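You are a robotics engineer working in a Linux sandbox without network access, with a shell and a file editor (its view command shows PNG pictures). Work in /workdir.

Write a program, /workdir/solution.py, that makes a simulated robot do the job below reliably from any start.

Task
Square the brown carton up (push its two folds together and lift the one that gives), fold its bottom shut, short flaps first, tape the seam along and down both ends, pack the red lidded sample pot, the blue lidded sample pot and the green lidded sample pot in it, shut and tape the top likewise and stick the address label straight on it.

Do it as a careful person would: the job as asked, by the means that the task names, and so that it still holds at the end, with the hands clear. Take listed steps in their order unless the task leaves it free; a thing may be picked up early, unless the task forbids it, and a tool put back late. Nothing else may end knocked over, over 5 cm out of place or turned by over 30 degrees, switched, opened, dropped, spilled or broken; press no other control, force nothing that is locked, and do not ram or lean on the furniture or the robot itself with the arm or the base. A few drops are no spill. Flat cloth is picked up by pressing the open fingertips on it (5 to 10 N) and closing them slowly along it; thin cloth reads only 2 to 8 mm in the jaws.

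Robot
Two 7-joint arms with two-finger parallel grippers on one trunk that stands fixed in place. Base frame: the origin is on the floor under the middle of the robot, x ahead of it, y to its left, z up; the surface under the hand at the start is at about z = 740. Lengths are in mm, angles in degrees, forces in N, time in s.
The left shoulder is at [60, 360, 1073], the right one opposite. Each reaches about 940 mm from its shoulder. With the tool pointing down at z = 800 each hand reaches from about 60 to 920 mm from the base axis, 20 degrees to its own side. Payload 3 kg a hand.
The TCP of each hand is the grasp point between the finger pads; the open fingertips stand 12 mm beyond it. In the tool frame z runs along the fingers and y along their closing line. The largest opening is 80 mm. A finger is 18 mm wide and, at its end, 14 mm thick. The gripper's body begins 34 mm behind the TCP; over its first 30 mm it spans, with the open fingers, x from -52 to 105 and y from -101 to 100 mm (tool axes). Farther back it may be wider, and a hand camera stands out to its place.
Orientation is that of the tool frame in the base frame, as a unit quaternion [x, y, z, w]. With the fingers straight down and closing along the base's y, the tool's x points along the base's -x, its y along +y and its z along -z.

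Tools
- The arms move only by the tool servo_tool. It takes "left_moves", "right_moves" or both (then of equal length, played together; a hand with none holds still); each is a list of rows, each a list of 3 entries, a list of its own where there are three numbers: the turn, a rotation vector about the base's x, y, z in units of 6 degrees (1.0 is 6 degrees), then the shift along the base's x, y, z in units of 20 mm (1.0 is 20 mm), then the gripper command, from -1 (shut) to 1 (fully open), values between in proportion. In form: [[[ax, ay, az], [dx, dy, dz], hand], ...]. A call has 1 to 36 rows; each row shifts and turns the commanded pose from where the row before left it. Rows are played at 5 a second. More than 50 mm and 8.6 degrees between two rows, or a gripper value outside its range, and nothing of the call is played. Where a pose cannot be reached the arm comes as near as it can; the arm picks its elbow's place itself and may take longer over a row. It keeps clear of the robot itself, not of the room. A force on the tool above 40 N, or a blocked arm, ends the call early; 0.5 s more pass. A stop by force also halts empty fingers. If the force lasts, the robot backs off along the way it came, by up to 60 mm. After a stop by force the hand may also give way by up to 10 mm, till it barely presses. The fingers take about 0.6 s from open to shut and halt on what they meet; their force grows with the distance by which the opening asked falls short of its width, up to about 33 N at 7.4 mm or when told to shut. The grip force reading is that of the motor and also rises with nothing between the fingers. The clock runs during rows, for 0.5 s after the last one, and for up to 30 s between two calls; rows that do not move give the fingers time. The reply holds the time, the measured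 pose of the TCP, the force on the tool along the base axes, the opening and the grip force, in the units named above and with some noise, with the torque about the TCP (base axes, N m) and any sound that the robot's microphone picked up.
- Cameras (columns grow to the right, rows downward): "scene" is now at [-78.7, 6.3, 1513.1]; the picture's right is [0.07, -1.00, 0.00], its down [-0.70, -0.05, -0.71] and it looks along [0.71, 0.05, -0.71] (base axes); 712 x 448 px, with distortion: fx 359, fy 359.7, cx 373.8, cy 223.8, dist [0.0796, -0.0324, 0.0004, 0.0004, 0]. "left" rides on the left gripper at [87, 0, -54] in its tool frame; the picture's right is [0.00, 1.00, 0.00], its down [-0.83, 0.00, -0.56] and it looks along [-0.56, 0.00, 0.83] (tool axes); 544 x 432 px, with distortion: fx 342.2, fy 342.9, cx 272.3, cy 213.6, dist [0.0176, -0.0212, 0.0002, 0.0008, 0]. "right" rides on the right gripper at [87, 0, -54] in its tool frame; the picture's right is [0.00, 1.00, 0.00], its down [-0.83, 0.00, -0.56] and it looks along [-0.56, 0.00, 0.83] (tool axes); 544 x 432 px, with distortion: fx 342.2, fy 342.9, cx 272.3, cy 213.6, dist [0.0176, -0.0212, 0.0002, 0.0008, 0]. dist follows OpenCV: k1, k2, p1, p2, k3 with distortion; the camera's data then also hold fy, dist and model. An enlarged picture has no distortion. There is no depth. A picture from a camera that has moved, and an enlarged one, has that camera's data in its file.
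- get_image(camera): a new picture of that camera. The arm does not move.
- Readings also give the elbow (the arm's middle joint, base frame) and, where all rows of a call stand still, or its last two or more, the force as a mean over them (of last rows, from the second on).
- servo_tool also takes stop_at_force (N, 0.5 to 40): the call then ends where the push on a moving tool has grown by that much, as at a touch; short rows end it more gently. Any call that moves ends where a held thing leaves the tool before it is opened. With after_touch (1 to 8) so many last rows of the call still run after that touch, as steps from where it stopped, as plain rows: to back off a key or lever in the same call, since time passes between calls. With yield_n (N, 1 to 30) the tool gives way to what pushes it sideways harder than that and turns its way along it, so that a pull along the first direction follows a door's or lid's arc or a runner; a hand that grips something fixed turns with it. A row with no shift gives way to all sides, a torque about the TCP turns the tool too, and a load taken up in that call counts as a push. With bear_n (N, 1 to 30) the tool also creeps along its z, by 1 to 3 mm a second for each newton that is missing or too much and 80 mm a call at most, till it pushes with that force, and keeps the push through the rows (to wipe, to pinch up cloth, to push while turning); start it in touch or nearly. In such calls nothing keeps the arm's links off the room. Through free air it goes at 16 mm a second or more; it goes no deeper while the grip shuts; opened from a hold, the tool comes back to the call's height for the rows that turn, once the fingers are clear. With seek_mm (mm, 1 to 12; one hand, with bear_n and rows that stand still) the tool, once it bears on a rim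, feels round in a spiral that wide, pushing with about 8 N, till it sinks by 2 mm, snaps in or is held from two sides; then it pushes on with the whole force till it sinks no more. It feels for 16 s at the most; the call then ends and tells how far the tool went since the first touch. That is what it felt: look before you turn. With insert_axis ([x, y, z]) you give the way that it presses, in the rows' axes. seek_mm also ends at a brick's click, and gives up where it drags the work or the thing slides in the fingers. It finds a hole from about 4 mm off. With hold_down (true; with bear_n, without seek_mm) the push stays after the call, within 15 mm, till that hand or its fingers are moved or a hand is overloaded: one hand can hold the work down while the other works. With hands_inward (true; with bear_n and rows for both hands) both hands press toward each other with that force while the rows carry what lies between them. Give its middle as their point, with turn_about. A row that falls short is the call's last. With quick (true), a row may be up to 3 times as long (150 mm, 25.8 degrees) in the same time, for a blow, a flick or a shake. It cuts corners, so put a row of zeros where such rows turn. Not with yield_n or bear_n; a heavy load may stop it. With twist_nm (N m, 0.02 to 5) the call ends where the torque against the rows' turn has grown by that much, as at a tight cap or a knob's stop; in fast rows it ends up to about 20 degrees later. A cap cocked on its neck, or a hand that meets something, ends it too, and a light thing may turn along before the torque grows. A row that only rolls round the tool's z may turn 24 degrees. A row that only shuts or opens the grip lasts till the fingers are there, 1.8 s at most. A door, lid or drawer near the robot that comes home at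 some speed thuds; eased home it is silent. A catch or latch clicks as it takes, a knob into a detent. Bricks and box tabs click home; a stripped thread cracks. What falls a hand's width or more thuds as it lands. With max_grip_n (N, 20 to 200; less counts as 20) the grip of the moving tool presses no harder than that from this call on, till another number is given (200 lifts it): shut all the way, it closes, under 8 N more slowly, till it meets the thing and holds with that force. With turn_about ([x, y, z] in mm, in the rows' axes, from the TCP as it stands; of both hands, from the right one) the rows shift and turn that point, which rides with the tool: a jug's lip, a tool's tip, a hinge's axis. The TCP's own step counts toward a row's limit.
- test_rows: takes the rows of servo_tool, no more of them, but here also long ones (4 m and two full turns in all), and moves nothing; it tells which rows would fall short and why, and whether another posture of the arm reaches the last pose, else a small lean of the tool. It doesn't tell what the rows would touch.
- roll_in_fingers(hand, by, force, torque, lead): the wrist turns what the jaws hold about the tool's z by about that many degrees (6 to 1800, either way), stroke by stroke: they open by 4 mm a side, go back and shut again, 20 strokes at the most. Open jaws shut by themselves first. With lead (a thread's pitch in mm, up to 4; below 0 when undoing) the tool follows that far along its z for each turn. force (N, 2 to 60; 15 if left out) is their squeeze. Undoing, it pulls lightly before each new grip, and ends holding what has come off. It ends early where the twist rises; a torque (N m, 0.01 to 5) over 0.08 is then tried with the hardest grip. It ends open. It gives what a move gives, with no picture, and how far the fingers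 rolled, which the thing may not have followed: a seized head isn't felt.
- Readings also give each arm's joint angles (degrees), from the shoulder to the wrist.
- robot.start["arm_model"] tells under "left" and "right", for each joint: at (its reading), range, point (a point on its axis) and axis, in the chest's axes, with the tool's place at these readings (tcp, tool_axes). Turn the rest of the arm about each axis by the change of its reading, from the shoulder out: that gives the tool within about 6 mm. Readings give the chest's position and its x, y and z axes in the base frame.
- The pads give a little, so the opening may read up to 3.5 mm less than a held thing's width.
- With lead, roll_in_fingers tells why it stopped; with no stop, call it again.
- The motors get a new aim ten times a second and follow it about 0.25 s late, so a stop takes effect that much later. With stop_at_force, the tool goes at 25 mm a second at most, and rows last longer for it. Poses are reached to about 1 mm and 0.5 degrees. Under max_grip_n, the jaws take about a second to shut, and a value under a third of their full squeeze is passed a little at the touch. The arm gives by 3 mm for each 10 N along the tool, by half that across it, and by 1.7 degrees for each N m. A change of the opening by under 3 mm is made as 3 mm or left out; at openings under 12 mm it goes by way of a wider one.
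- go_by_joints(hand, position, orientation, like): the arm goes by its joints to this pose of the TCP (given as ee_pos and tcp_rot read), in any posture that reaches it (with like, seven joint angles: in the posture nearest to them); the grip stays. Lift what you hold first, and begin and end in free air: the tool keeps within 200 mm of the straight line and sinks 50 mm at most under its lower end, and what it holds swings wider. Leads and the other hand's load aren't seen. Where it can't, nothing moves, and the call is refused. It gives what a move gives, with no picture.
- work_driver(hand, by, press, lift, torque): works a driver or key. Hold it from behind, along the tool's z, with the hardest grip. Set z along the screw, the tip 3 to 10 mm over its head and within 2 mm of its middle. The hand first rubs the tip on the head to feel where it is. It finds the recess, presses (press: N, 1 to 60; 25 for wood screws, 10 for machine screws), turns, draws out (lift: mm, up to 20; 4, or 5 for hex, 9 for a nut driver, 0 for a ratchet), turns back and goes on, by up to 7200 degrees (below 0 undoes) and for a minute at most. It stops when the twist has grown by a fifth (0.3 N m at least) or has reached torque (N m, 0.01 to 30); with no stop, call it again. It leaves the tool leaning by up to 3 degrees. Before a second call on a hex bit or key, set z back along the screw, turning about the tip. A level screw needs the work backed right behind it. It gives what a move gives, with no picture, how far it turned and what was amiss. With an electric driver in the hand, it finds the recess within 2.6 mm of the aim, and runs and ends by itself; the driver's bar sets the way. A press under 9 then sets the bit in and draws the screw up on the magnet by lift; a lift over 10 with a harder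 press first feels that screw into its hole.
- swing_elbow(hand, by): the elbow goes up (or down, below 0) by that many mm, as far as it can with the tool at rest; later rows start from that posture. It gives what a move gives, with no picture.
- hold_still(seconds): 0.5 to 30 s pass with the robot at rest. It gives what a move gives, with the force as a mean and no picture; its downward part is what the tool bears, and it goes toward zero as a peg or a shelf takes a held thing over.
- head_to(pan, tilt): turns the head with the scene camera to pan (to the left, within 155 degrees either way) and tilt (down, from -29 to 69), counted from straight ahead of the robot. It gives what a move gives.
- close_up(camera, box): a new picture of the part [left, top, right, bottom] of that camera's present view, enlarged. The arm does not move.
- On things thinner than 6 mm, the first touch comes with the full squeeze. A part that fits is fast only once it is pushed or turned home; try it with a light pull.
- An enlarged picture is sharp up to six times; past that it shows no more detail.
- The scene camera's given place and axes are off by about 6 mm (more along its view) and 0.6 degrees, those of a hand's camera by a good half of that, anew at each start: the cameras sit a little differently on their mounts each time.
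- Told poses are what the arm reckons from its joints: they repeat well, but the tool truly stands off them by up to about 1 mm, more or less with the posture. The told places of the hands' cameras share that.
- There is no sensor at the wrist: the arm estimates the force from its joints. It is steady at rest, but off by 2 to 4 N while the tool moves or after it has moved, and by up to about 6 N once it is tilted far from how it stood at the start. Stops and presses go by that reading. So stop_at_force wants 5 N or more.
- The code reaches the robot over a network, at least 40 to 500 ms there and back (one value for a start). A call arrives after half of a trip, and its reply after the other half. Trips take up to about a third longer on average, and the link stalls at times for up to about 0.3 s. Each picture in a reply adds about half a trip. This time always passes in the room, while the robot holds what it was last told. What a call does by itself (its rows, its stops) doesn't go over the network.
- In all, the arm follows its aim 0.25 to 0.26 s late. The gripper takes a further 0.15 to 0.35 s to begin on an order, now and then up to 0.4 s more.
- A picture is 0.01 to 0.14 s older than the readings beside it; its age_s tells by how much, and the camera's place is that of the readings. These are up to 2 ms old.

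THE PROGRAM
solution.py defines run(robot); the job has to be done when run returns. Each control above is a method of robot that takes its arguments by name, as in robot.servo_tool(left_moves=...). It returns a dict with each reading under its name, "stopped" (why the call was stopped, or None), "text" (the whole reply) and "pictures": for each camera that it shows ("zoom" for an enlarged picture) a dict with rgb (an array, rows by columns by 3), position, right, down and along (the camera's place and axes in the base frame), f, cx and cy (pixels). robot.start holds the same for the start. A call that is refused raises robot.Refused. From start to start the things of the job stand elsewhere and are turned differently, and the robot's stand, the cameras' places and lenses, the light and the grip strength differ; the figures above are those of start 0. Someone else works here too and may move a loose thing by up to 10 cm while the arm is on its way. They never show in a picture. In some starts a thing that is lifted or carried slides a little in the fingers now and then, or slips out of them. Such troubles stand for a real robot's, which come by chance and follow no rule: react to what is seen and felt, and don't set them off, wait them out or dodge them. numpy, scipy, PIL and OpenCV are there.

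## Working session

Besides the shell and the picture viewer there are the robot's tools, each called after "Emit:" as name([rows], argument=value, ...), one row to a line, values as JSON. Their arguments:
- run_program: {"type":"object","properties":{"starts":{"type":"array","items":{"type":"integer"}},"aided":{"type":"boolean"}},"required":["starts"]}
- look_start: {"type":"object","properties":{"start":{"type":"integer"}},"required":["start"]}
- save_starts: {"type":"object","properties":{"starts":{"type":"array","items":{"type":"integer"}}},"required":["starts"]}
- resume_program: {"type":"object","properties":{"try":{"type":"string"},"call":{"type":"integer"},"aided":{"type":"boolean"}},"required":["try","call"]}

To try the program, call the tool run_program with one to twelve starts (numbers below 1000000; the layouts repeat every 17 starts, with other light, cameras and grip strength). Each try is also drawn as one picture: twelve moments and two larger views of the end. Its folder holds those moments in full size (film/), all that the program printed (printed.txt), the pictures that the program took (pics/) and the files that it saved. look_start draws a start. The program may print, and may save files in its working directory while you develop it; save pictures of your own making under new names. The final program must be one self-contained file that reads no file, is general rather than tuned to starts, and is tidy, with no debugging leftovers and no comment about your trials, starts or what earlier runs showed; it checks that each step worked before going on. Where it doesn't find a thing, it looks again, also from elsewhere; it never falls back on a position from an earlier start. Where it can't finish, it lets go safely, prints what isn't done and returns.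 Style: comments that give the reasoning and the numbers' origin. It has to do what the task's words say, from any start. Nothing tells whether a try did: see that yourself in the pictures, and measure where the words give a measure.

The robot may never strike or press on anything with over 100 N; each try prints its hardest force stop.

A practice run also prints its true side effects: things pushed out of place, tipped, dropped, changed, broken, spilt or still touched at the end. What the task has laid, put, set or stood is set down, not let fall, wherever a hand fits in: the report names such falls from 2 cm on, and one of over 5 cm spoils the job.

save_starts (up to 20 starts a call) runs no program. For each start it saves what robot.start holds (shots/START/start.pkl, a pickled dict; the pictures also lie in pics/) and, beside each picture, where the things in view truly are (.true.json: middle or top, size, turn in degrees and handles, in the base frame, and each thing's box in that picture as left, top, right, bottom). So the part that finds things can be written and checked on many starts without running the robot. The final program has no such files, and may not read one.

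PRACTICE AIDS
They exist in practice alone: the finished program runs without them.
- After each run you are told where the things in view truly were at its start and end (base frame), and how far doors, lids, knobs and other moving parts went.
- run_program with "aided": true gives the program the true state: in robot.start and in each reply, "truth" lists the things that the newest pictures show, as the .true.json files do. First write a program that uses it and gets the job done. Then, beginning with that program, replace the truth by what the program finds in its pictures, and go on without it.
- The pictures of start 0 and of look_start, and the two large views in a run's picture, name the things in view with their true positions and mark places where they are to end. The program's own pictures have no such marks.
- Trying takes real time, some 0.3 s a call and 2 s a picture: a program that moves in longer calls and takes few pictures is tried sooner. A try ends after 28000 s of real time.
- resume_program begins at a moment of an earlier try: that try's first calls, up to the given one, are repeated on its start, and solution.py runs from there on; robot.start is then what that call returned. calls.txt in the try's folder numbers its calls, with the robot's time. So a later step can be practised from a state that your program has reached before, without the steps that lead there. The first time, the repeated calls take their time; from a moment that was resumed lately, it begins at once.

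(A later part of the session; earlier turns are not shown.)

```bash
cd /workdir; cat solution.py; cat kin.py tik.py room2.py lay.py fit.py; cat lm rp; ls runs | tail -50; nproc
```

```text
exec(open('/workdir/ex.py').read())
def run(robot):
    b = Bot(robot); resync(b)
    O=A(632,24.5,853); B=rot(Z,88.5)
    b.go(right=([470,0,1000],DOWN)); b.go(right=([460,0,1000],framex(-Z,Y)),left=([720,120,1040],framex(-Z,-Y)))
    foldshort(b,O,B)
    closetop(b,O,B)
# offline Panda model (development only)
import pickle
exec(open('/workdir/lib.py').read())
_d=pickle.load(open('/workdir/shots/0/start.pkl','rb')); AM=_d['arm_model']; CH=A(0,0,1073.2)
LIM={h:np.array(AM[h]['range']) for h in HANDS}
def _r(ax,t):
    K=np.array([[0,-ax[2],ax[1]],[ax[2],0,-ax[0]],[-ax[1],ax[0],0]]); return np.eye(3)+np.sin(t)*K+(1-np.cos(t))*K@K
def fk(h,q):
    m=AM[h]; R=np.eye(3); t=np.zeros(3); P=[];W=[]
    for i in range(7):
        p=np.array(m['point'][i]); w=unit(m['axis'][i]); P.append(R@p+t+CH); W.append(R@w)
        Ri=_r(w,np.radians(q[i]-m['at'][i])); t=t+R@(p-Ri@p); R=R@Ri
    return R@np.array(m['tcp'])+t+CH, R@np.array(m['tool_axes']).T, np.array(P), np.array(W)
HOME={'left':A(7.5,-2.8,-4.1,133.1,0,49.7,3.3),'right':A(1.2,-3,1.1,133.3,0,49.5,2.1)}
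def ik(h,p,R,q,it=60):
    q=np.array(q,float); lo,hi=LIM[h].T; mid=(lo+hi)/2; half=(hi-lo)/2
    for k in range(it):
        pp,RR,P,W=fk(h,q); e=np.r_[(p-pp)/300,np.radians(rotvec(R@RR.T))]
        J=np.vstack([np.cross(W,pp-P).T/300,W.T])
        Ji=J.T@np.linalg.inv(J@J.T+1e-4*np.eye(6))
        s=(q-mid)/half; g=-np.sign(s)*np.maximum(np.abs(s)-.75,0)*1.0; g[2]+=-0.05*np.radians(q[2])
        dq=Ji@e+(np.eye(7)-Ji@J)@g*(k<it-8); m=np.abs(dq).max(); dq*=min(1,.2/max(m,1e-9))
        q=np.clip(q+np.degrees(dq),lo+1,hi-1)
        if m<2e-4 and np.abs(e).max()<1e-3: break
    pp,RR,_,_=fk(h,q)
    return q,np.linalg.norm(p-pp),np.linalg.norm(rotvec(R@RR.T))
def track(h,poses,q=None,show=True,step=40,turn=8):
    q=HOME[h] if q is None else q; p0,R0=fk(h,q)[:2]; out=[]
    for p,R in poses:
        p=np.array(p,float); rv=rotvec(R@R0.T); n=max(1,int(np.linalg.norm(p-p0)/step)+1,int(np.linalg.norm(rv)/turn)+1); worst=0
        for i in range(1,n+1):
            q,ep,ea=ik(h,p0+(p-p0)*i/n,Rot.from_rotvec(np.radians(rv)*i/n).as_matrix()@R0,q,25); worst=max(worst,ep,ea)
        mg=np.minimum(q-LIM[h][:,0],LIM[h][:,1]-q)
        if show: print(h[0],p.round(),q.round(),'err %.1f margin %.0f(j%d)'%(worst,mg.min(),mg.argmin()+1),'elbow',fk(h,q)[2][3].round())
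        out.append(q); p0,R0=p,R
    return out
exec(open('kin.py').read())
import itertools,sys
def gpose(O,yaw,y,z,psi,beta,at,flip):
    B=rot(Z,yaw); t=B@Y; Rg=rot(Y,-beta)@DOWN@rot(Z,180*flip); roller=A(234.8-at,-33.1,2)
    w=np.cross(Z,t); G=rot(w,psi)@np.column_stack([-Z,-t,w]); return (O+B@A(0,y,z)-G@roller,G@Rg)
rng=np.random.default_rng(0); lo,hi=LIM['right'].T
seeds=[A(-59,53,102,131,33,19,87),A(-40,40,70,110,40,40,87),A(0,30,20,100,70,60,100),A(-70,80,90,100,0,10,87)]
def run(O,yaw,beta,flip,p0):
    path=[(-110,-55,p0),(-110,5,p0),(0,10,-10),(100,10,0),(122,6,20),(124,-10,50),(109,-62,52),(150,-10,20),(140,50,0)]
    best=None
    for s in seeds[::1]:
        q=s-A(0,0,0,0,0,0,180*flip); q,e,ea=ik('right',*gpose(O,yaw,*path[2],beta,58,flip),q,80)
        if e>1: continue
        Q=[];w=0
        for k in (1,0,1,2,3,4,5,6,7,8):
            q,e,ea=ik('right',*gpose(O,yaw,*path[k],beta,58,flip),q,40); w=max(w,e,ea); Q.append(q)
        Q=np.array(Q); m=np.minimum(Q-lo,hi-Q).min(0); sc=m.min()-10*w
        if best is None or sc>best[0]: best=(sc,w,m,Q)
        if sc>12: break
    return best
if __name__=='__main__':
  for yaw,beta,flip in ((90,0,0),(75,0,0),(105,0,0),(90,15,0),(90,0,1),(90,20,1),(75,20,1),(90,40,1)):
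    out=[]
    for O in (A(605,-30,924),A(605,90,924),A(605,-30,855),A(605,90,855)):
        b=run(O,yaw,beta,flip,-22); out.append('err%.0f m%.0f(j%d)'%(b[1],b[2].min(),b[2].argmin()+1) if b else None)
    print(yaw,beta,flip,out,flush=True)
exec(open('fit.py').read().split("def obst")[0])
exec(open('lay.py').read().split("if __name__")[0].replace("exec(open('lib.py').read())",""))
from scipy.optimize import differential_evolution as de
Hs=H[::3]
def B(t,z0,z1): return (A(*t['centre'][:2],(z0+z1)/2),rot(Z,t['yaw']),A(t['size'][0]/2,t['size'][1]/2,(z1-z0)/2))
for i in range(17):
    T=truth(i)
    if 'sample board' not in T or 'label board' not in T or 'label feeder' not in T: continue
    L=T.get('address label')
    obs=[B(T['label board'],700,748),B(T['sample board'],700,748),B(T['label feeder'],700,823)]+[B(T[c+' lidded sample pot'],700,791.5) for c in('red','blue','green')]+([B(L,820,826)] if L else [])
    if 0: print('   feeder rel',(rot(Z,-L['yaw'])@(A(*T['label feeder']['centre'])-L['centre']))[:2],'board rel',(rot(Z,-L['yaw'])@(A(*T['label board']['centre'])-L['centre']))[:2],end=' ')
    cart=boxpts(-101,241,-126,126,1,7,12)
    def cl(x,y,yaw,off=0,gap=50,ll=0,lr=0):
        R=rot(Z,yaw); u,a=R[:,0],R[:,1]; C=A(x,y,740); P=[C+cart@R.T]
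        F=boxpts(-9,9,gap/2,gap/2+14,-4,12.5,6); F=np.vstack([F,F*A(1,-1,1),Hs])
        for s,d,l in ((-1,101,ll),(1,241,lr)):
            Rt=rot(a,-s*l)@framex(-Z,-u); P.append(C+u*s*(d+4+9)+a*off+Z*(1+9*sind(l))+(F-A(0,0,12.5))@Rt.T)
        P=np.vstack(P); return min(sdbox(P,*o).min() for o in obs)
    out=[]
    for x,kw in ((575,dict(ll=15,lr=10,gap=16)),(575,dict(ll=15,lr=10,gap=16,off=-28)),(590,dict(ll=15,lr=10,gap=16,off=-28)),(575,dict(ll=5,lr=5,gap=16,off=-28))):
        best=max((cl(x,y,yaw,**kw),y,yaw) for y in np.arange(40,230,3) for yaw in (-90,))
        b2=max((cl(x,y,yaw,**kw),y,yaw) for y in np.arange(best[1]-12,best[1]+13,2) for yaw in (-98,-94,-86,-82))
        out.append('%.0f@%d/%.0f@%d'%(best[0],best[1],b2[0],b2[2]))
    print(i,out,flush=True)
import json,pickle,cv2,numpy as np
exec(open('lib.py').read())
def truth(i):
    t={}
    for c in ('scene','left','right'):
        t.update({x['name']:x for x in json.load(open(f'shots/{i}/pics/000_{c}.true.json'))['things']})
    return t
def ortho(pic,z,x0=480,x1=1130,y0=-520,y1=600,s=2):
    xs=np.arange(x1,x0,-s); ys=np.arange(y1,y0,-s)
    P=np.stack(np.broadcast_arrays(xs[:,None],ys[None,:],z),-1).astype(float)
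    uv=proj(pic,P).astype(np.float32)
    return cv2.remap(pic['rgb'],uv[...,0],uv[...,1],cv2.INTER_LINEAR)
def rect(c,size,yaw):
    u=A(cosd(yaw),sind(yaw)); v=A(-u[1],u[0])
    return np.array([A(*c[:2])+a*u*size[0]/2+b*v*size[1]/2 for a,b in((1,1),(1,-1),(-1,-1),(-1,1))])
def dist(p,R): return -cv2.pointPolygonTest(R.astype(np.float32),(float(p[0]),float(p[1])),True)
if __name__=='__main__':
  ims=[]
  for i in range(17):
    t=truth(i); c=t['brown carton']; u=A(cosd(c['yaw']),sind(c['yaw'])); C=A(*c['centre'][:2])
    Lf=C-100*u; Rf=C+240*u
    t.setdefault('label feeder',dict(t['address label'],size=[120,118])); t.setdefault('label board',t['label feeder']); t.setdefault('sample board',dict(centre=np.array(t['blue lidded sample pot']['centre'])+[45,-84,0],size=[230,320],yaw=t['blue lidded sample pot']['yaw']))
    R={k:rect(t[k]['centre'],t[k]['size'],t[k]['yaw']) for k in('sample board','label board','label feeder')}
    print(i,'right fold-board %.0f  left fold-board %.0f feeder %.0f'%(dist(Rf,R['sample board']),dist(Lf,R['label board']),dist(Lf,R['label feeder'])),'gap y %.0f..%.0f'%(R['sample board'][:,1].max(),min(R['label board'][:,1].min(),R['label feeder'][:,1].min())), [k for k in t if 'carton' not in k and 'pot' not in k and 'label' not in k and 'gun' not in k and 'board' not in k])
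    d=pickle.load(open(f'shots/{i}/start.pkl','rb'))
    o=ortho(d['pictures']['scene'],742.,s=2.8)[...,::-1].copy()
    for x in range(500,1101,100): cv2.line(o,(0,int((1130-x)/2.8)),(12,int((1130-x)/2.8)),(0,0,255))
    for y in range(-500,601,100): cv2.line(o,(int((600-y)/2.8),o.shape[0]-(12 if y else 20)),(int((600-y)/2.8),o.shape[0]),(0,0,255))
    cv2.putText(o,str(i),(20,20),0,.6,(0,255,255),2); ims.append(o)
  ims=ims[1:]
  cv2.imwrite('v/m.png',np.vstack([np.hstack(ims[k:k+4]) for k in range(0,16,4)]))
exec(open('lib.py').read())
from scipy.optimize import differential_evolution as de
def boxpts(x0,x1,y0,y1,z0,z1,n=5):
    g=[np.linspace(a,b,max(2,int(abs(b-a)/n)+1)) for a,b in ((x0,x1),(y0,y1),(z0,z1))]
    P=np.stack(np.meshgrid(*g,indexing='ij'),-1).reshape(-1,3)
    on=sum(((P[:,i]==g[i][0])|(P[:,i]==g[i][-1])).astype(int) for i in range(3)); return P[on>=2]
body=[]
for z,w in ((-34,19),(-42,23),(-50,24),(-60,25),(-70,25),(-80,26),(-90,27),(-104,28)):
    for y in np.arange(-93,94,3.): body+=[(w,y,z),(-w,y,z)]
    for s in (1,-1):
        for a in (30,60,90): body+=[(w-8+8*cosd(a),s*(93+8*sind(a)),z),(-w+8-8*cosd(a),s*(93+8*sind(a)),z)]
        body+=[(0,s*101,z)]
H=np.vstack([body,boxpts(-52,-35,-15,15,-80,-44,3),boxpts(72,105,-14,14,-80,-48,3),[(44*cosd(a),44*sind(a),z) for a in range(0,360,20) for z in (-108,-130)]])
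def sdbox(P,c,R,h):
    q=np.abs((P-c)@R)-h; return np.linalg.norm(np.maximum(q,0),axis=1)+np.minimum(q.max(1),0)
def obst(aL,aS):
    O=[]
    for s in (1,-1):
        O.append((A(0,s*71.75,53-60),np.eye(3),A(103.5,1.75,112.5-53+0)+A(0,0,53)))
        O.append((A(s*101.75,0,0),np.eye(3),A(1.75,73.5,102.5)))
        R=rot(X,-s*aL); O.append((A(0,s*71.75,105.5)+R@Z*35,R,A(101,1.75,35)))
        R=rot(Y,s*aS); O.append((A(s*101.75,0,101.5)+R@Z*35,R,A(1.75,69,35)))
    return O
def pose(L,W,th,phi,psi,d,drop):
    Rp=rot(Z,th)@rot(Y,phi); h=drop-24*abs(sind(phi))+21.5*(1-cosd(phi))
    base=A(L,W,0)+rot(Z,th)@A(np.sign(phi)*24*(1-cosd(phi)),0,h+24*abs(sind(phi)))
    R=Rp@rot(X,psi)@framex(-Z,Y); return base+Rp@Z*(43+12.5-d),R,h
def clear(L,W,th,phi,psi,d,drop,O):
    p,R,h=pose(L,W,th,phi,psi,d,drop); P=p+H@R.T
    return min(min(sdbox(P,*o).min() for o in O),P[:,2].min()-43, 10+h*3)
if __name__=='__main__':
  for aL,aS in ((64,45),(64,64),(78,64),(78,78),(88,88)):
    O=obst(aL,aS); print('flaps',aL,aS)
    for L,W in ((34,26),(34,-26),(34,0),(34,-10),(5,38),(5,-38)):
        r=de(lambda v:-clear(L,W,*v,12,15,O),[(-50,50),(-20,0),(-5,25)],seed=0,maxiter=25,popsize=8,tol=1e-3)
        print('  ',L,W,r.x,'clear %.1f'%-r.fun)
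#!/bin/bash
# lm cols width pattern [sed-range] : montage from the latest run
d=$(ls -d /workdir/runs/* | tail -1); rm -f /workdir/v/m.png
python3 /workdir/mont.py $1 $2 $(ls $d/pics/*.png | grep -v /000_ | grep -E "$3" | sed -n "${4:-p}")
#!/bin/bash
cat $(ls -d /workdir/runs/* | tail -1)/printed.txt
002_start0
003_start0
004_start0
005_start2
006_start2
007_start2
008_start3
009_start2
010_start2
011_start2
012_start0
013_start0
014_start2
015_start2
016_start2
017_start2
018_start2
019_start2
020_start2
021_start2
022_start2
023_start2
024_start2
025_start2
026_start2
027_start2
028_start2
029_start2
030_start2
031_start2
032_start2
033_start2
034_start2
035_start2
036_start2
037_start2
038_start2
039_start2
040_start2
041_start2
042_start2
043_start2
044_start2
045_start2
2
```

View /workdir/start0/pics/000_scene.png

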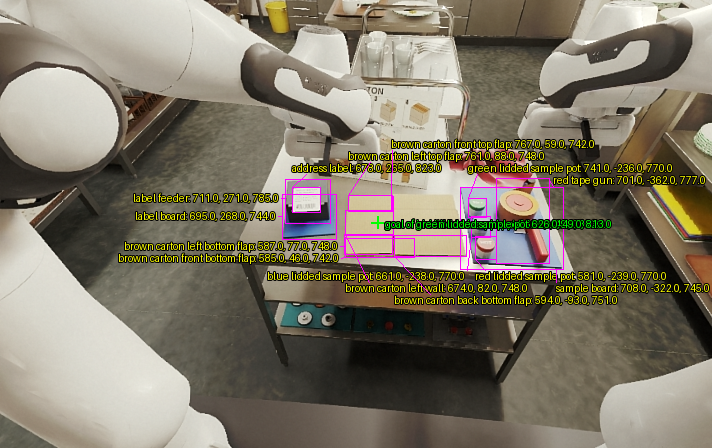

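```bash
cd /workdir; for r in 025 026 027 028 029 030 031 032 033 034 035 036 037 038 039 040 041; do ls runs/${r}_start*/ | tr '\n' ' '; echo; done | head -3; cat shots/0/pics/*scene*.true.json | head -c 5000
```

```text
calls.txt film film.png pics printed.txt solution.py 
calls.txt film film.png pics printed.txt solution.py 
calls.txt film film.png pics printed.txt solution.py 
{"time_s": 0.0, "things": [{"name": "brown carton", "centre": [676.0, 52.0, 742.0], "size": [200.0, 111.0, 4.0], "yaw": -86.0, "tilt": 0, "foot_top_z": [740.0, 743.0]}, {"name": "red lidded sample pot", "centre": [581.0, -239.0, 770.0], "size": [48.0, 48.0, 43.0], "yaw": -89.0, "tilt": 0, "foot_top_z": [748.0, 791.0], "box": [475, 236, 496, 259]}, {"name": "brown carton inside", "top": [626.0, 49.0, 813.0], "size": [188.0, 128.0], "yaw": -86.0}, {"name": "blue lidded sample pot", "centre": [661.0, -238.0, 770.0], "size": [48.0, 48.0, 43.0], "yaw": -89.0, "tilt": 0, "foot_top_z": [748.0, 791.0], "box": [471, 216, 490, 237]}, {"name": "green lidded sample pot", "centre": [741.0, -236.0, 770.0], "size": [48.0, 48.0, 43.0], "yaw": -89.0, "tilt": 0, "foot_top_z": [749.0, 792.0], "box": [468, 198, 486, 217]}, {"name": "address label", "centre": [678.0, 265.0, 823.0], "size": [76.0, 100.0, 0.0], "yaw": -79.0, "tilt": 0, "foot_top_z": [822.0, 824.0], "box": [292, 187, 320, 212]}, {"name": "brown carton left bottom flap", "centre": [587.0, 77.0, 748.0], "handles": [[561.0, 53.0, 749.0]], "moves": "turns", "axis": [0.07, -1.0, 0.03], "pivot": [622.0, 79.0, 748.0], "now": 0.0, "shut_open": [90.0, 0.0], "box": [344, 234, 392, 254]}, {"name": "brown carton front bottom flap", "centre": [585.0, 46.0, 742.0], "handles": [[555.0, 77.0, 742.0]], "moves": "turns", "axis": [-0.07, 1.0, 0.0], "pivot": [620.0, 49.0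, 742.0], "now": 0.0, "shut_open": [90.0, 0.0], "box": [345, 238, 414, 257]}, {"name": "brown carton left wall", "centre": [674.0, 82.0, 748.0], "moves": "turns", "axis": [-1.0, -0.07, 0.0], "pivot": [679.0, 13.0, 749.0], "now": 2.0, "shut_open": [90.0, 0.0], "box": [345, 210, 393, 235]}, {"name": "red tape gun", "centre": [701.0, -362.0, 777.0], "size": [307.0, 125.0, 58.0], "yaw": 1.0, "tilt": 0, "foot_top_z": [748.0, 807.0], "handles": [[608.0, -381.0, 777.0]], "box": [496, 178, 549, 263]}, {"name": "label feeder", "centre": [711.0, 271.0, 785.0], "size": [120.0, 118.0, 75.0], "yaw": -79.0, "tilt": 0, "foot_top_z": [748.0, 823.0], "box": [285, 179, 330, 223]}, {"name": "sample board", "centre": [708.0, -322.0, 745.0], "size": [230.0, 320.0, 8.0], "yaw": -89.0, "tilt": 0, "foot_top_z": [740.0, 749.0], "box": [460, 187, 563, 269]}, {"name": "label board", "centre": [695.0, 268.0, 744.0], "size": [150.0, 180.0, 8.0], "yaw": -79.0, "tilt": 0, "foot_top_z": [740.0, 748.0], "box": [282, 194, 336, 239]}, {"name": "brown carton left top flap", "centre": [761.0, 88.0, 748.0], "handles": [[788.0, 90.0, 748.0]], "moves": "turns", "axis": [-0.07, 1.0, -0.03], "pivot": [725.0, 86.0, 748.0], "now": 0.0, "shut_open": [90.0, 0.0], "box": [348, 195, 392, 211]}, {"name": "brown carton front top flap", "centre": [767.0, 59.0, 742.0], "handles": [[794.0, 60.0, 742.0]], "moves": "turns", "axis": [0.07, -1.0, 0.0], "pivot": [731.0, 56.0, 742.0], "now": 0.0, "shut_open": [90.0, 0.0], "box": [391, 196, 393, 209]}, {"name": "brown carton back bottom flap", "centre": [594.0, -93.0, 751.0], "handles": [[569.0, -127.0, 751.0]], "moves": "turns", "axis": [0.07, -1.0, 0.0], "pivot": [630.0, -91.0, 751.0], "now": 0.0, "shut_open": [90.0, 0.0], "box": [394, 235, 466, 256]}]}
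```

```bash
cd /workdir; for r in 015 025 026 027 028 029 030 031 032 033 034 035 036 037 038 039 040 041 042 043 044; do echo "== $r"; sed -n '3,$p' runs/${r}_start*/solution.py | cut -c1-330; done
```

```text
== 015
    b = Bot(robot)
    drag(b,A(612,85,740),-90)
    square(b); b.snap('done')
    C,u,a=flat(b); th=b.T['left wall']['now']
    G=C+u*140*cosd(th)+Z*(2+140*sind(th))-a*(126-22)
    print('G',G)
    Rp=lambda ph: rot(Y,-ph)@framex(-Z,Y)
    b.path(left=[([520,G[1],1020],Rp(0),40),([480,G[1],970],Rp(45)),(G-a*60,Rp(90))]); b.st('pre',('left',)); print(b.last['left_joint angles'])
    b.call('get_image',camera='left')
    b.go(left=(G,),step=10); b.go(left=(None,None,0)); b.st('grip',('left',)); b.snap('grip')
    b.go(left=(G+Z*30,),step=5); b.snap('up30')
    b.go(left=(G+Z*100,),step=8); b.snap('up100')
    b.go(left=(A(640,G[1],1040),Rp(0)),step=10,turn=3); b.snap('hang'); b.st()
== 025
    b = Bot(robot); b.snap()
    backfold(b,36)
== 026
    b = Bot(robot); b.snap()
    backfold(b,36)
    C,u,a=flat(b)
    tumble(b,C+Z*93.5,b.T['brown carton']['yaw']+90,A(650,20,866),0)
== 027
    b = Bot(robot); b.snap('',(640,0,880))
    S=lambda t='':(b.st(t),b.snap(t,(630,20,900),220))
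    O,B=box(b); print(O)
    shortflaps(b,O,B)
    O,B=box(b); print(O)
    b.go(left=(b.pos('left')+A(0,30,30),),right=(b.pos('right')+A(0,-30,30),))
    longflaps(b,O,B)
    b.go(right=([600,-300,1050],DOWN))
    O,B=box(b); print(O)
    RL=B@rot(X,-30)@framex(-Z,Y)
    H=lambda z,g:(O+B@A(0,70,z+6)-RL@A(0,0,12.5),RL,g)
    b.go(left=H(90,60)); b.go(left=H(20,60),step=8); b.go(left=H(-7,50),step=4); S('hold'); print(b.last['left_joint angles'])
    b.call('get_image',camera='right')
    g=Gun(b); g.take(); print('GRIP',g.grip,g.G0[:,0])
== 028
    b = Bot(robot); b.g['left']=50; b.T['red tape gun']=GUN2
    b.cmd['left']=(b.pos('left')-Z*7,b.R('left'))
    g=Gun(b); g.take()
    O=A(628.5,19.5,922); B=rot(Z,-4)
    def S(t=''):
        b.st(t); b.snap(t,(630,20,900),220); b.call('get_image',camera='right')
    b.go(right=g.pose(O+B@A(0,-200,120),-60,B@Y,Z)); print(b.last['right_joint angles'])
    taperun(b,g,O,B,[(-135,-60,-60)],20); S('pre')
    taperun(b,g,O,B,[(-111,-60,-60)],3); S('touch')
    taperun(b,g,O,B,[(-111,-5,-60)]); S('up')
    taperun(b,g,O,B,[(-109,3,-45),(-103,7,-25),(-90,7,0),(-20,7,10)]); S('top')
== 029
    b = Bot(robot); b.g['left']=50
    b.cmd['left']=(b.pos('left')-Z*7,b.R('left'))
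    b.go(right=([620,-330,960],DOWN,0)); b.call('get_image',camera='right'); g=b.T['red tape gun']; print(g)
    u=A(cosd(g['yaw']),sind(g['yaw']),0); H=A(*g['handles'][0]); G=rot(Z,g['yaw'])
    for du in (0,50):
        b.go(right=(H+u*du+Z*45,G@DOWN),step=20); b.st('pre',('right',))
        b.go(right=(H+u*du+Z*15,),step=3,stop_at_force=5); b.st('touch',('right',))
        b.go(right=(H+u*du+Z*50,))
    # side view of the gun
    R=frame(unit([0,-.05,-1]),Y)
    R=rot(X,-25)@framex(-Z,Y)
    b.go(right=(H+u*60+Z*150,DOWN,80))
    b.go(right=(H+u*100+Y*60+Z*110,R,80)); b.call('get_image',camera='right')
    b.go(right=(H+u*100+Z*170,DOWN,80))
== 030
    b = Bot(robot); b.g['left']=50
    b.cmd['left']=(b.pos('left')-Z*7,b.R('left'))
    g=GUN2
    u=A(cosd(g['yaw']),sind(g['yaw']),0); H=A(*g['handles'][0]); G=rot(Z,g['yaw'])
    b.go(right=(H+Z*100,G@DOWN,0))
    for du in (0,50):
        b.go(right=(H+u*du+Z*45,G@DOWN),step=20); b.st('pre',('right',))
        b.go(right=(H+u*du+Z*15,),step=3,stop_at_force=5); b.st('touch',('right',))
        b.go(right=(H+u*du+Z*50,))
    b.go(right=(H+u*60+Z*150,DOWN,80))
    R=rot(X,20)@framex(-Z,Y*-1)
    b.go(right=(H+u*80+Z*150,framex(-Z,-Y)))
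    b.go(right=(H+u*80-Y*60+Z*110,R,80)); b.call('get_image',camera='right')
    b.go(right=(H+u*80-Y*120+Z*70,rot(X,20)@R,80)); b.call('get_image',camera='right')
    b.go(right=(H+u*100+Z*170,framex(-Z,-Y),80))
== 031
    b = Bot(robot); b.g['left']=50; b.T['red tape gun']=GUN2
    b.cmd['left']=(b.pos('left')-Z*10,b.R('left'))
    g=Gun(b); g.take()
    O=A(629,19.5,922); B=rot(Z,-4)
    def J(): print(b.last['right_joint angles'])
    def S(t=''):
        b.st(t); J(); b.snap(t,(630,-20,900),200)
    b.go(right=([700,-300,1000],)); J()
    b.go(right=([760,-230,1060],g.pose(O,-70,B@Y,Z)[1])); J()
    taperun(b,g,O,B,[(-130,30,-25)],30); J()
    taperun(b,g,O,B,[(-130,-55,-25)],20); S('pre')
    taperun(b,g,O,B,[(-112,-55,-25)],3); S('touch')
    taperun(b,g,O,B,[(-112,-5,-25)]); S('up')
    taperun(b,g,O,B,[(-110,3,-25),(-104,8,-15),(-90,8,0),(-30,8,0)]); S('top')
== 032
    b = Bot(robot); b.g['left']=50; b.T['red tape gun']=GUN2
    b.cmd['left']=(b.pos('left')-Z*10,b.R('left'))
    g=Gun(b)
    O=A(629,19.5,922); B=rot(Z,-4)
    def M(y,z,psi,pic=True,step=4):
        r=taperun(b,g,O,B,[(y,z,psi)],step); gunlog(b,g,O,B,str((y,z,psi)),pic)
        if 'sound' in r: print(r['sound'])
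    M(-125,-55,-35)
    for y in (-118,-114,-110): M(y,-55,-35,False)
    M(-110,-40,-35,False); M(-110,-20,-35); M(-110,-8,-35,False); M(-110,2,-35,False); M(-108,8,-35); M(-102,12,-30,False); M(-95,12,-25)
    M(-85,11,-20,False);M(-70,10,-20);M(-50,9,-20,False);M(-30,9,-20)
== 033
    b = Bot(robot); b.g['left']=50; b.T['red tape gun']=GUN2
    g=Gun(b)
    O=A(629,19.5,922); B=rot(Z,-4)
    b.cmd['right']=g.pose(O+B@A(0,-30,9+1.75),-20,B@Y,Z)
    def L(): b.call('get_image',camera='left')
    def M(y,z,psi,pic=True,step=4):
        r=taperun(b,g,O,B,[(y,z,psi)],step); gunlog(b,g,O,B,str((y,z,psi)),pic)
        t=[l for l in r['text'].split('\n') if 'ound' in l]
        if t: print(t)
    b.go(left=(b.pos('left')+A(0,15,30),),step=10); gunlog(b,g,O,B,'left off')
    b.go(left=(b.pos('left')+A(0,80,60),None,80)); L()
    M(0,9,-20); M(15,20,-20,False); M(35,25,-20); L(); M(45,9,-20,False); M(60,9,-20); L()
    for p in (-35,-45,-52,-58): M(60,10,p,p==-58)
    M(60,25,-58); M(60,60,-40); M(-30,90,-30,step=15); L()
== 034
    b = Bot(robot); b.T['red tape gun']=GUN2
    g=Gun(b)
    O=A(628,19.5,922); B=rot(Z,-4)
    def L(): b.call('get_image',camera='left')
    def M(y,z,psi,pic=True,step=4):
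        r=taperun(b,g,O,B,[(y,z,psi)],step); gunlog(b,g,O,B,str((y,z,psi)),pic)
        t=[l[:150] for l in r['text'].split('\n') if not l.startswith(('left_','right_','time','chest','head'))]
        if t: print('     ',t)
        if pic: print('     ',b.T['brown carton']['centre'],b.T['brown carton']['yaw'],b.T['brown carton']['tilt'])
    b.path(left=[([640,330,1080],),([640,480,1080],)])
    M(60,9,0,False); M(95,10,10); M(104,10,25,False); M(112,5,40,False); M(114,-5,45); M(113.5,-30,45,False); M(113,-55,45)
    print(b.last['right_joint angles'])
    M(114,-55,38); M(116,-55,30); M(135,-50,35); M(150,0,30)
    M(40,80,0,step=20)
    b.go(left=([640,260,980],)); L()
== 035
    b = Bot(robot); b.snap('',(630,20,880)); O,yaw=box2(b,0); print(O,yaw)
    shortflaps(b,O,rot(Z,yaw)); O,yaw=box2(b,0); print(O,yaw)
    turn(b,O,yaw,A(625,30,O[2]),90); b.go(right=([600,-250,1100],DOWN,80)); b.snap('',(630,20,880)); O,yaw=box2(b,90); print(O,yaw)
    longflaps2(b,O,rot(Z,yaw)); b.go(right=([600,-300,1020],DOWN,80)); b.snap('',(630,20,880)); O,yaw=box2(b,90); print(O,yaw)
    holdboth(b,O,rot(Z,yaw)); print(box2(b,90),b.cmd['left'])
    b.T['red tape gun']=GUN2; g=Gun(b); g.take()
== 036
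    b = Bot(robot); b.T['red tape gun']=GUN2; b.g['left']=50
    b.cmd['left']=(b.pos('left')-Z*7,b.R('left'))
    g=Gun(b)
    O=A(625.5,26,922); B=rot(Z,91)
    def J(): print(b.last['right_joint angles'],b.last['left_joint angles'])
    def M(y,z,psi,pic=False,step=4):
        r=taperun(b,g,O,B,[(y,z,psi)],step); gunlog(b,g,O,B,str((y,z,psi))+heard(r),pic)
    b.go(right=([700,-300,1050],)); b.go(right=([790,-150,1130],g.pose(O,-25,B@Y,Z)[1])); J()
    M(-135,20,-25,step=30); M(-130,-55,-25,step=20); J()
    for y in (-117,-115,-113.5,-112,-110.5): M(y,-55,-25)
    M(-110.5,-35,-25); M(-110.5,-8,-25);  M(-110,2,-25); M(-107,8,-25); M(-100,10,-20); M(-85,9.5,-10); M(-30,9.5,-10,True); J()
    holdside(b,O,B); J()
    M(50,9.5,0,step=8); M(95,9.5,10,True); J()
== 037
    b = Bot(robot); b.T['red tape gun']=GUN2
    b.cmd['left']=(b.pos('left')-Z*6.4,b.R('left'))
    g=Gun(b)
    O=A(625.5,26,922); B=rot(Z,91)
    def J(): print(b.last['right_joint angles'])
    def M(y,z,psi,pic=False,step=4):
        r=taperun(b,g,O,B,[(y,z,psi)],step); gunlog(b,g,O,B,str((y,z,psi))+heard(r),pic)
    M(104,9.5,25); M(111,5,40); M(115,-4,50); M(117,-12,55);M(115,-20,55); M(113.5,-30,55); M(112,-40,55); M(111,-55,55,True); J()
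    for p in (48,42,38,34,30): M(112,-55,p,p==30)
    M(130,-55,40,True); M(150,-10,30,True); J()
== 038
    b = Bot(robot); b.T['red tape gun']=GUN2
    b.cmd['left']=(b.pos('left')-Z*6.4,b.R('left'))
    g=Gun(b)
    O=A(625.5,26,922); B=rot(Z,91)
    def J(): print(b.last['right_joint angles'])
    def M(y,z,psi,pic=False,step=4):
        r=taperun(b,g,O,B,[(y,z,psi)],step); gunlog(b,g,O,B,str((y,z,psi))+heard(r),pic)
    M(100,10,0); M(112,12,0); M(122,4,20); M(124,-10,50); M(117,-14,52);M(115,-14,52); M(113,-14,52); M(113,-35,52); M(113,-55,52); J()
    for p in (46,42,38,34,30,25): M(113,-55,p,p==25)
    M(130,-55,35); M(150,-10,20);  M(140,50,0,step=20); J()
    b.go(right=(b.cmd['right'][0]+A(50,-120,0),)); b.snap('',O,220)
== 039
    b = Bot(robot); b.T['red tape gun']=GUN2
    b.cmd['left']=(b.pos('left')-Z*6.4,b.R('left'))
    g=Gun(b)
    O=A(625.5,26,922); B=rot(Z,91)
    b.cmd['right']=g.pose(O+B@A(0,95,9.5+1.75),10,B@Y,Z)
    def J(): print(b.last['right_joint angles'])
    def M(y,z,psi,pic=False,step=4):
        r=taperun(b,g,O,B,[(y,z,psi)],step); gunlog(b,g,O,B,str((y,z,psi))+heard(r),pic)
    M(100,11,0); M(112,13,0); M(122,6,20); M(124,-10,50); M(117,-14,52);M(115,-14,52); M(113,-14,52); M(113,-30,52); M(111,-30,52); M(111,-45,52); M(109,-45,52); M(109,-62,52); J()
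    for p in (47,43,40,37,34): M(112,-62,p)
    M(130,-55,35); M(150,-10,20);  M(140,50,0,step=20); J()
    b.go(right=(b.cmd['right'][0]+A(50,-120,0),)); b.snap('',O,220)
== 040
    b = Bot(robot); b.T['red tape gun']=GUN2
    g=Gun(b)
    O=A(625.5,26,922); B=rot(Z,91)
    b.cmd['right']=g.pose(O+B@A(0,109,-62+1.75),52,B@Y,Z)
    def J(): print(b.last['right_joint angles'])
    def M(y,z,psi,pic=False,step=4):
        r=taperun(b,g,O,B,[(y,z,psi)],step); gunlog(b,g,O,B,str((y,z,psi))+heard(r),pic)
    M(112,-72,52); M(114,-82,52); M(116,-88,52);
    for p in (47,43,40,37,34): M(117,-88,p)
    M(130,-55,35); M(150,-10,20);  M(140,50,0,step=20); J()
    b.go(right=(b.cmd['right'][0]+A(50,-120,0),)); b.snap('',O,220)
== 041
    b = Bot(robot); b.T['red tape gun']=GUN2
    g=Gun(b)
    b.go(left=(b.pos('left')+A(0,40,60),),step=15); b.go(left=([620,260,1060],framex(-Z,unit(-X-Y*1.5))))
    b.go(right=([680,-250,1080],)); b.go(right=([680,-330,1000],g.G0@g.Rg)); print(b.last['right_joint angles'])
    b.go(right=(g.grip+Z*40,)); b.go(right=(g.grip-Z*5,),step=4,stop_at_force=6); b.st('set',('right',)); b.go(right=(None,None,60)); b.go(right=(g.grip+Z*150,),step=20)
    b.go(right=([640,-260,1060],framex(-Z,unit(-X+Y*1.5)))); print(b.last['right_joint angles'])
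    b.snap('',(630,20,880)); O,yaw=box2(b,90); print(O,yaw)
    tumble2(b,O-Z*56,A(660,25,843.5),73.5,(0,0),-45,925,yaw0=yaw-90)
    tumble2(b,A(660,25,843.5),A(630,25,797.75),73.5,(-30,35),-55,925)
    print({k:v.get('pivot') for k,v in b.T.items() if 'top' in k})
== 042
    b = Bot(robot); resync(b)
    O=A(632.5,25,853); B=rot(Z,89)
    splaylong(b,O,B,126)
== 043
    b = Bot(robot); resync(b)
    O=A(632.5,25,853); B=rot(Z,89)
    splayshort(b,O,B)
    unsplaylong(b,O,B)
    foldshort(b,O,B)
== 044
    b = Bot(robot); resync(b)
    O=A(632,24.5,853); B=rot(Z,88.5)
    b.go(left=([640,300,1050],)); b.go(right=([560,-200,1020],DOWN)); b.snap('',(640,-100,800),300); T=dict(b.T)
    pack(b,O,88.5,'red',42,38,17.5,-22,20); b.T=T
    pack(b,O,88.5,'blue',51,-17,-33,-20.5,16); b.T=T
    pack(b,O,88.5,'green',-48,0,-28,-17,19)
```

```bash
cd /workdir; cat runs/045_start2/printed.txt | cut -c1-300; cat runs/026_start2/printed.txt | cut -c1-300; cat runs/041_start2/printed.txt | cut -c1-300
```

```text
pre t387 L p[816.   24.8 890.3] d[-0.2 -0.7  0.9] F[-2.3  1.3 -0.4] g0.0 R p[448.2  23.7 889.2] d[ 0.4  0.2 -0.2] F[-1.   0.4  0.1] g0.0
0 t390 L p[751.3  24.9 919.1] d[0.5 0.3 0.7] F[-1.4  1.9 -0.9] g0.0 R p[513.5  23.5 918.5] d[ 0.3 -0.9  0.1] F[-1.9  0.5 -2.8] g0.0
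  [] bbf=90.1 btf=-62.3 bw=92.7 fbf=90.1 ftf=-61.6 lbf=89.8 ltf=-53 lw=87.3 rbf=89.8 rtf=-54.8 rw=87.3 ([606.0, 150.0, 763.0], -169.0, 23)
90 t396 L p[746.5  23.1 865.6] d[-0.3 -1.   0.1] F[-2.2  0.5  0.5] g80.0 R p[517.5  25.6 865.3] d[ 0.3  0.7 -0.2] F[-0.9  0.6 -0.6] g80.0
  [] bbf=90.1 btf=-62.3 bw=92.7 fbf=90.1 ftf=-61.6 lbf=89.8 ltf=-53 lw=87.3 rbf=89.8 rtf=-54.8 rw=87.3 ([606.0, 150.0, 763.0], -169.0, 23)
deep t398 L p[747.5  23.  837.7] d[-0.5 -1.1 -0.4] F[-1.8  1.5 -0.7] g80.0 R p[516.   24.9 837.9] d[ 0.  -0.  -0.2] F[ 0.   0.8 -0.2] g80.0
  [] bbf=90.1 btf=-62.3 bw=92.7 fbf=90.1 ftf=-61.6 lbf=89.8 ltf=-53 lw=87.3 rbf=89.8 rtf=-54.8 rw=87.3 ([606.0, 150.0, 763.0], -169.0, 23)
  [rel] bbf=90.1 btf=-62.3 bw=92.7 fbf=90.1 ftf=-61.6 lbf=89.8 ltf=-53 lw=87.3 rbf=89.8 rtf=-54.8 rw=87.3 ([606.0, 150.0, 763.0], -169.0, 23)
   SHORT left 216.3 158.7 [38.2, 40.6, -21.0, 78.5, 28.1, 59.0, 118.7] ['s the arm can: row 3 (row 3: the arm would meet the other arm; short by 3.0 mm and 2.0 degrees)']
   SHORT right 60.7 79.8 [109.5, 45.4, -81.1, 117.7, 62.5, 65.5, 78.8] ['s the arm can: row 3 (row 3: the arm would meet the other arm; short by 3.0 mm and 2.0 degrees)']
   SHORT right 113.8 151.6 [93.2, 23.7, -59.1, 118.2, 39.1, 50.5, 74.6] ['s the arm can: row 3 (row 3: the arm would meet the other arm; short by 6.0 mm and 7.0 degrees)']
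   SHORT right 124.7 151.6 [93.2, 23.7, -59.1, 118.1, 39.1, 50.5, 74.6] ['s the arm can: row 1 (row 1: the arm would meet the other arm; short by 7.0 mm and 8.0 degrees)']
   SHORT right 154.3 151.3 [93.0, 23.8, -58.9, 118.1, 39.2, 50.5, 74.0] ['s the arm can: row 1 (row 1: the arm would meet the other arm; short by 6.0 mm and 5.0 degrees)']
short t406 L p[741.1  44.3 967.2] d[-0.1 -0.4  0. ] F[-0.8  1.5 -0.5] g49.9 R p[519.5  15.7 965.1] d[0. 0. 0.] F[-2.5  0.6  0.4] g80.0
  [] bbf=90.1 btf=-62.3 bw=92.7 ftf=-61.6 lbf=89.8 ltf=-53 lw=87.3 rbf=89.8 rtf=-54.8 rw=87.3 ([606.0, 150.0, 763.0], -169.0, 23)
   SHORT left 217.0 159.0 [38.2, 40.6, -20.9, 78.4, 27.9, 59.1, 118.7] [' the arm can: row 1 (row 1: the arm would meet the other arm; short by 11.0 mm and 8.0 degrees)']
   SHORT left 171.0 159.3 [38.2, 40.6, -20.9, 78.4, 27.9, 59.1, 118.7] [' the arm can: row 1 (row 1: the arm would meet the other arm; short by 11.0 mm and 8.0 degrees)']
0 t408 L p[741.1  44.3 967.2] d[0. 0. 0.] F[-0.7  1.5 -0.4] g49.9 R p[519.4  15.8 965.1] d[-0.1  0.1  0. ] F[-2.5  0.6  0.4] g80.0
  [] bbf=90.1 btf=-62.3 bw=92.7 ftf=-61.6 lbf=89.8 ltf=-53 lw=87.3 rbf=89.8 rtf=-54.8 rw=87.3 ([606.0, 150.0, 763.0], -169.0, 23)
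   SHORT left 180.8 160.4 [38.2, 40.6, -20.9, 78.4, 27.9, 59.1, 118.7] ['s the arm can: row 1 (row 1: the arm would meet the other arm; short by 4.0 mm and 0.0 degrees)']
90 t409 L p[741.1  44.3 967.2] d[0. 0. 0.] F[-0.8  1.5 -0.4] g49.9 R p[519.4  15.8 965.1] d[-0.1  0.1  0. ] F[-2.5  0.6  0.4] g80.0
  [] bbf=90.1 btf=-62.3 bw=92.7 ftf=-61.6 lbf=89.8 ltf=-53 lw=87.3 rbf=89.8 rtf=-54.8 rw=87.3 ([606.0, 150.0, 763.0], -169.0, 23)
   SHORT right 239.6 151.3 [93.0, 23.8, -58.9, 118.1, 39.2, 50.5, 74.0] [' the arm can: row 1 (row 1: the arm would meet the other arm; short by 19.0 mm and 0.0 degrees)']
   SHORT right 198.7 152.2 [92.6, 23.8, -58.7, 118.0, 39.1, 50.7, 73.4] ['s the arm can: row 1 (row 1: the arm would meet the other arm; short by 5.0 mm and 0.0 degrees)']
90 t412 L p[741.1  44.3 967.2] d[0. 0. 0.] F[-0.8  1.4 -0.5] g49.9 R p[520.5  14.9 965.1] d[0. 0. 0.] F[-2.4  0.1  0.2] g49.9
  [] bbf=90.1 btf=-62.3 bw=92.7 ftf=-61.6 lbf=89.8 ltf=-53 lw=87.3 rbf=89.8 rtf=-54.8 rw=87.3 ([606.0, 150.0, 763.0], -169.0, 23)
   SHORT left 187.4 160.1 [38.2, 40.6, -20.9, 78.4, 27.9, 59.1, 118.7] ['s the arm can: row 1 (row 1: the arm would meet the other arm; short by 8.0 mm and 8.0 degrees)']
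  [] bbf=90.1 btf=-62.3 bw=92.7 ftf=-61.6 lbf=89.8 ltf=-53 lw=87.3 rbf=89.8 rtf=-54.8 rw=87.3 ([606.0, 150.0, 763.0], -169.0, 23)
   SHORT left 182.3 116.8 [38.2, 40.6, -20.9, 78.4, 27.9, 59.1, 118.7] [' the arm can: row 1 (row 1: the arm would meet the other arm; short by 12.0 mm and 8.0 degrees)']
   SHORT left 181.1 116.8 [38.2, 40.6, -20.9, 78.4, 27.9, 59.1, 118.7] [' the arm can: row 1 (row 1: the arm would meet the other arm; short by 12.0 mm and 8.0 degrees)']
   SHORT left 207.1 116.8 [38.2, 40.6, -20.9, 78.4, 27.9, 59.1, 118.7] ['s the arm can: row 1 (row 1: the arm would meet the other arm; short by 6.0 mm and 0.0 degrees)']
hold t416 L p[741.1  44.3 967.2] d[0. 0. 0.] F[-0.9  1.3 -0.5] g49.9 R p[520.5  15.  965.1] d[0.  0.1 0. ] F[-2.4  0.1  0.2] g49.9
  [] bbf=90.1 btf=-62.3 bw=92.7 ftf=-61.6 lbf=89.8 ltf=-53 lw=87.3 rbf=89.8 rtf=-54.8 rw=87.3 ([606.0, 150.0, 763.0], -169.0, 23)
   SHORT right 59.6 49.5 [51.5, 24.4, -24.4, 113.0, 63.1, 33.9, -57.1] ['the arm can: row 14 (row 14: the arm would meet the other arm; short by 5.0 mm and 4.0 degrees)']
  [] bbf=90.1 btf=-62.3 bw=92.7 ftf=-61.6 lbf=89.8 ltf=-53 lw=87.3 rbf=89.8 rtf=-54.8 rw=87.3 ([606.0, 150.0, 763.0], -169.0, 23)
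  [] bbf=-0 bw=143.7 fbf=0.1 ftf=0.1 lbf=0 ltf=0 lw=36.3 rbf=-0 ([616.0, 50.0, 742.0], -89.0, 0)
in t38 L p[613.5 175.1 756.6] d[-0.3  0.4  0.1] F[-0.8  1.6  0.1] g70.1 R p[ 618.1 -134.3  834.5] d[-1.1 -0.3  0.7] F[-1.9 -0.6 -0.7] g79.7
96.0 t44 L p[614.5 117.4 759.6] d[-0.4  2.1  0.3] F[-2.7  8.1 -0.2] g70.1 R p[619.6 -78.8 882.7] d[ 1.4 -4.5 10.3] F[-3.5 -9.8 16.6] g80.3
  [] bbf=-0 btf=-0 bw=92.3 fbf=0.1 ftf=0.1 lbf=0 ltf=0 lw=87.7 rbf=-0 rw=87.7 ([618.0, -4.0, 742.0], -89.0, 0)
off t48 L p[ 613.   164.5 1019.4] d[-1.  -0.7  0.1] F[-2.3  3.1  0.8] g70.1 R p[619.6 -76.3 882.9] d[ 1.4 -2.  10.5] F[-0.3 -3.6 15.3] g80.0
  [] bbf=-0 btf=-0 bw=91 fbf=0.1 ftf=0.1 lbf=0 ltf=0 lw=89 rbf=-0 rw=89 ([618.0, -4.0, 742.0], -89.0, 0)
136 t52 R p[615.5  -0.2 848.4] d[-1.4 -0.6  3.2] F[-2.3 -1.5  4. ] g79.7
  [] bbf=-0 btf=-0 bw=45 fbf=0.1 ftf=0.1 lbf=0 lw=135 rbf=-0 rtf=-0 rw=135 ([617.0, -15.0, 742.0], -88.0, 0)
  [back] bbf=-0 btf=-0 bw=91.3 fbf=0.1 ftf=0.1 lbf=0 ltf=0 lw=88.7 rbf=-0 rw=88.7 ([617.0, -14.0, 742.0], -88.0, 0)
  [rel] bbf=-0 btf=-0 bw=101.5 lbf=0 ltf=0 lw=78.5 rbf=-0 rtf=-0 rw=78.5 ([617.0, -14.0, 742.0], -88.0, 0)
sq t69 L p[612.3 103.8 834.2] d[ 0.1  3.  -0.1] F[-2.2  7.4  1.2] g50.2 R p[ 619.4 -133.2  835.2] d[-0.8 -4.4  0.9] F[ 0.9 -3.1 -0.2] g50.2
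  [] bbf=-0 btf=-0 bw=90.9 fbf=0.2 lbf=0 ltf=0 lw=89.2 rbf=-0 rtf=-0 rw=89.2 ([617.0, -13.0, 742.0], -88.0, 0)
up t74 L p[651.1 137.3 891.1] d[ 0.3  2.4 -0.7] F[-2.4  8.5 -0.1] g49.9 R p[650.9 -99.5 891.9] d[ 0.1 -4.6  0.1] F[-2.4 -4.2 -3.1] g49.9
  [up] bbf=-0 btf=-0 bw=90.1 fbf=0.2 lbf=0 ltf=0 lw=89.9 rbf=-0 rtf=-0 rw=89.9 ([557.0, 19.0, 890.0], -90.0, 90)
down t76 L p[651.1 137.3 867.2] d[0.3 2.4 0.4] F[-3.8  9.   2.1] g49.9 R p[651.2 -99.6 868.1] d[ 0.4 -4.7  1.3] F[-2.7 -4.   0.3] g49.9
  [stands] bbf=-0 bw=91.1 fbf=0.2 lbf=0 ltf=0 lw=88.9 rbf=-0 rtf=-0 rw=88.9 ([557.0, 20.0, 866.0], -90.0, 90)
[-65.9, 34.9, 75.6, 117.0, -50.7, 48.2, 38.6]
   STOP in row 12 (right hand): the force on the tool changed by as much as
set t243 R p[ 643.6 -360.   775. ] d[0. 0. 0.] F[ 0.6  0.1 -1.8] g21.8
[-57.7, 23.4, 75.0, 109.6, -24.7, 66.3, 83.1]
  [] bbf=90.4 btf=2 bw=92.7 fbf=90.2 lbf=91.1 lw=87.3 rbf=91.3 ([629.0, -41.0, 866.0], 3.0, 90)
[629.  31. 922.] 93.0
sq t255 L p[620.8 118.2 859.4] d[-3.   2.5 -7.4] F[-3.3 10.3  3.1] g49.9 R p[633.3 -57.7 866.8] d[ 0.7 -3.9 -0. ] F[-0.5 -5.5 -1.2] g49.9
up t261 L p[658.3 111.9 861.5] d[-2.5  2.  -7.8] F[-4.9  7.7  1.7] g50.2 R p[663.6 -65.  868.6] d[ 2.8 -5.1 -0.7] F[ 0.4 -4.2 -3.5] g50.2
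  [up] bbf=90.3 btf=0.8 bw=92.7 fbf=90.2 ftf=0.7 lbf=90 ltf=0 lw=87.3 rbf=90 rtf=-0 rw=87.3 ([666.0, -48.0, 867.0], -31.0, 91)
down t262 L p[659.4 112.5 837.1] d[-1.4  2.6 -7.2] F[-3.8  8.9  5.8] g49.6 R p[661.9 -65.  845.4] d[ 1.1 -5.1  1.1] F[-3.7 -5.   1.5] g50.6
  [stands] bbf=90.3 btf=0.8 bw=92.7 fbf=90.2 ftf=0.7 lbf=90 ltf=0 lw=87.3 rbf=90 rw=87.3 ([663.0, -48.0, 843.0], 89.0, 87)
sq t271 L p[626.7 114.4 870.3] d[-2.4  4.5 -8.9] F[-1.3  9.   1.4] g49.9 R p[630.5 -65.7 879.9] d[ 1.4 -5.8  0.7] F[ 0.8 -4.6  0.3] g50.2
up t277 L p[663.5 114.6 846.3] d[-2.2  4.7 -7.4] F[-7.2  9.8  1.3] g50.6 R p[669.  -67.7 852.6] d[ 3.3 -7.8 -1.1] F[ 0.6 -7.5 -5.4] g50.6
  [up] bbf=90.2 btf=7.1 bw=92.7 fbf=90.2 ftf=2.8 lbf=89.9 ltf=0 lw=87.3 rbf=89.9 rtf=1.3 rw=87.3 ([635.0, -50.0, 819.0], 177.0, 95)
down t278 L p[663.9 112.3 821.7] d[-1.8  2.4 -7. ] F[-4.7  5.1  3.4] g50.2 R p[668.  -65.4 829.8] d[ 2.3 -5.5  1.1] F[-0.1 -3.5 -1.3] g49.9
  [stands] bbf=90.2 btf=1.4 bw=92.7 fbf=90.2 ftf=1.4 lbf=89.9 ltf=1 lw=87.3 rtf=1.3 rw=87.3 ([635.0, -47.0, 797.0], 179.0, 90)
{'back top flap': [630.0, 97.0, 853.0], 'front top flap': [635.0, -47.0, 853.0], 'left top flap': [735.0, 24.0, 849.0], 'right top flap': [531.0, 26.0, 849.0]}
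```

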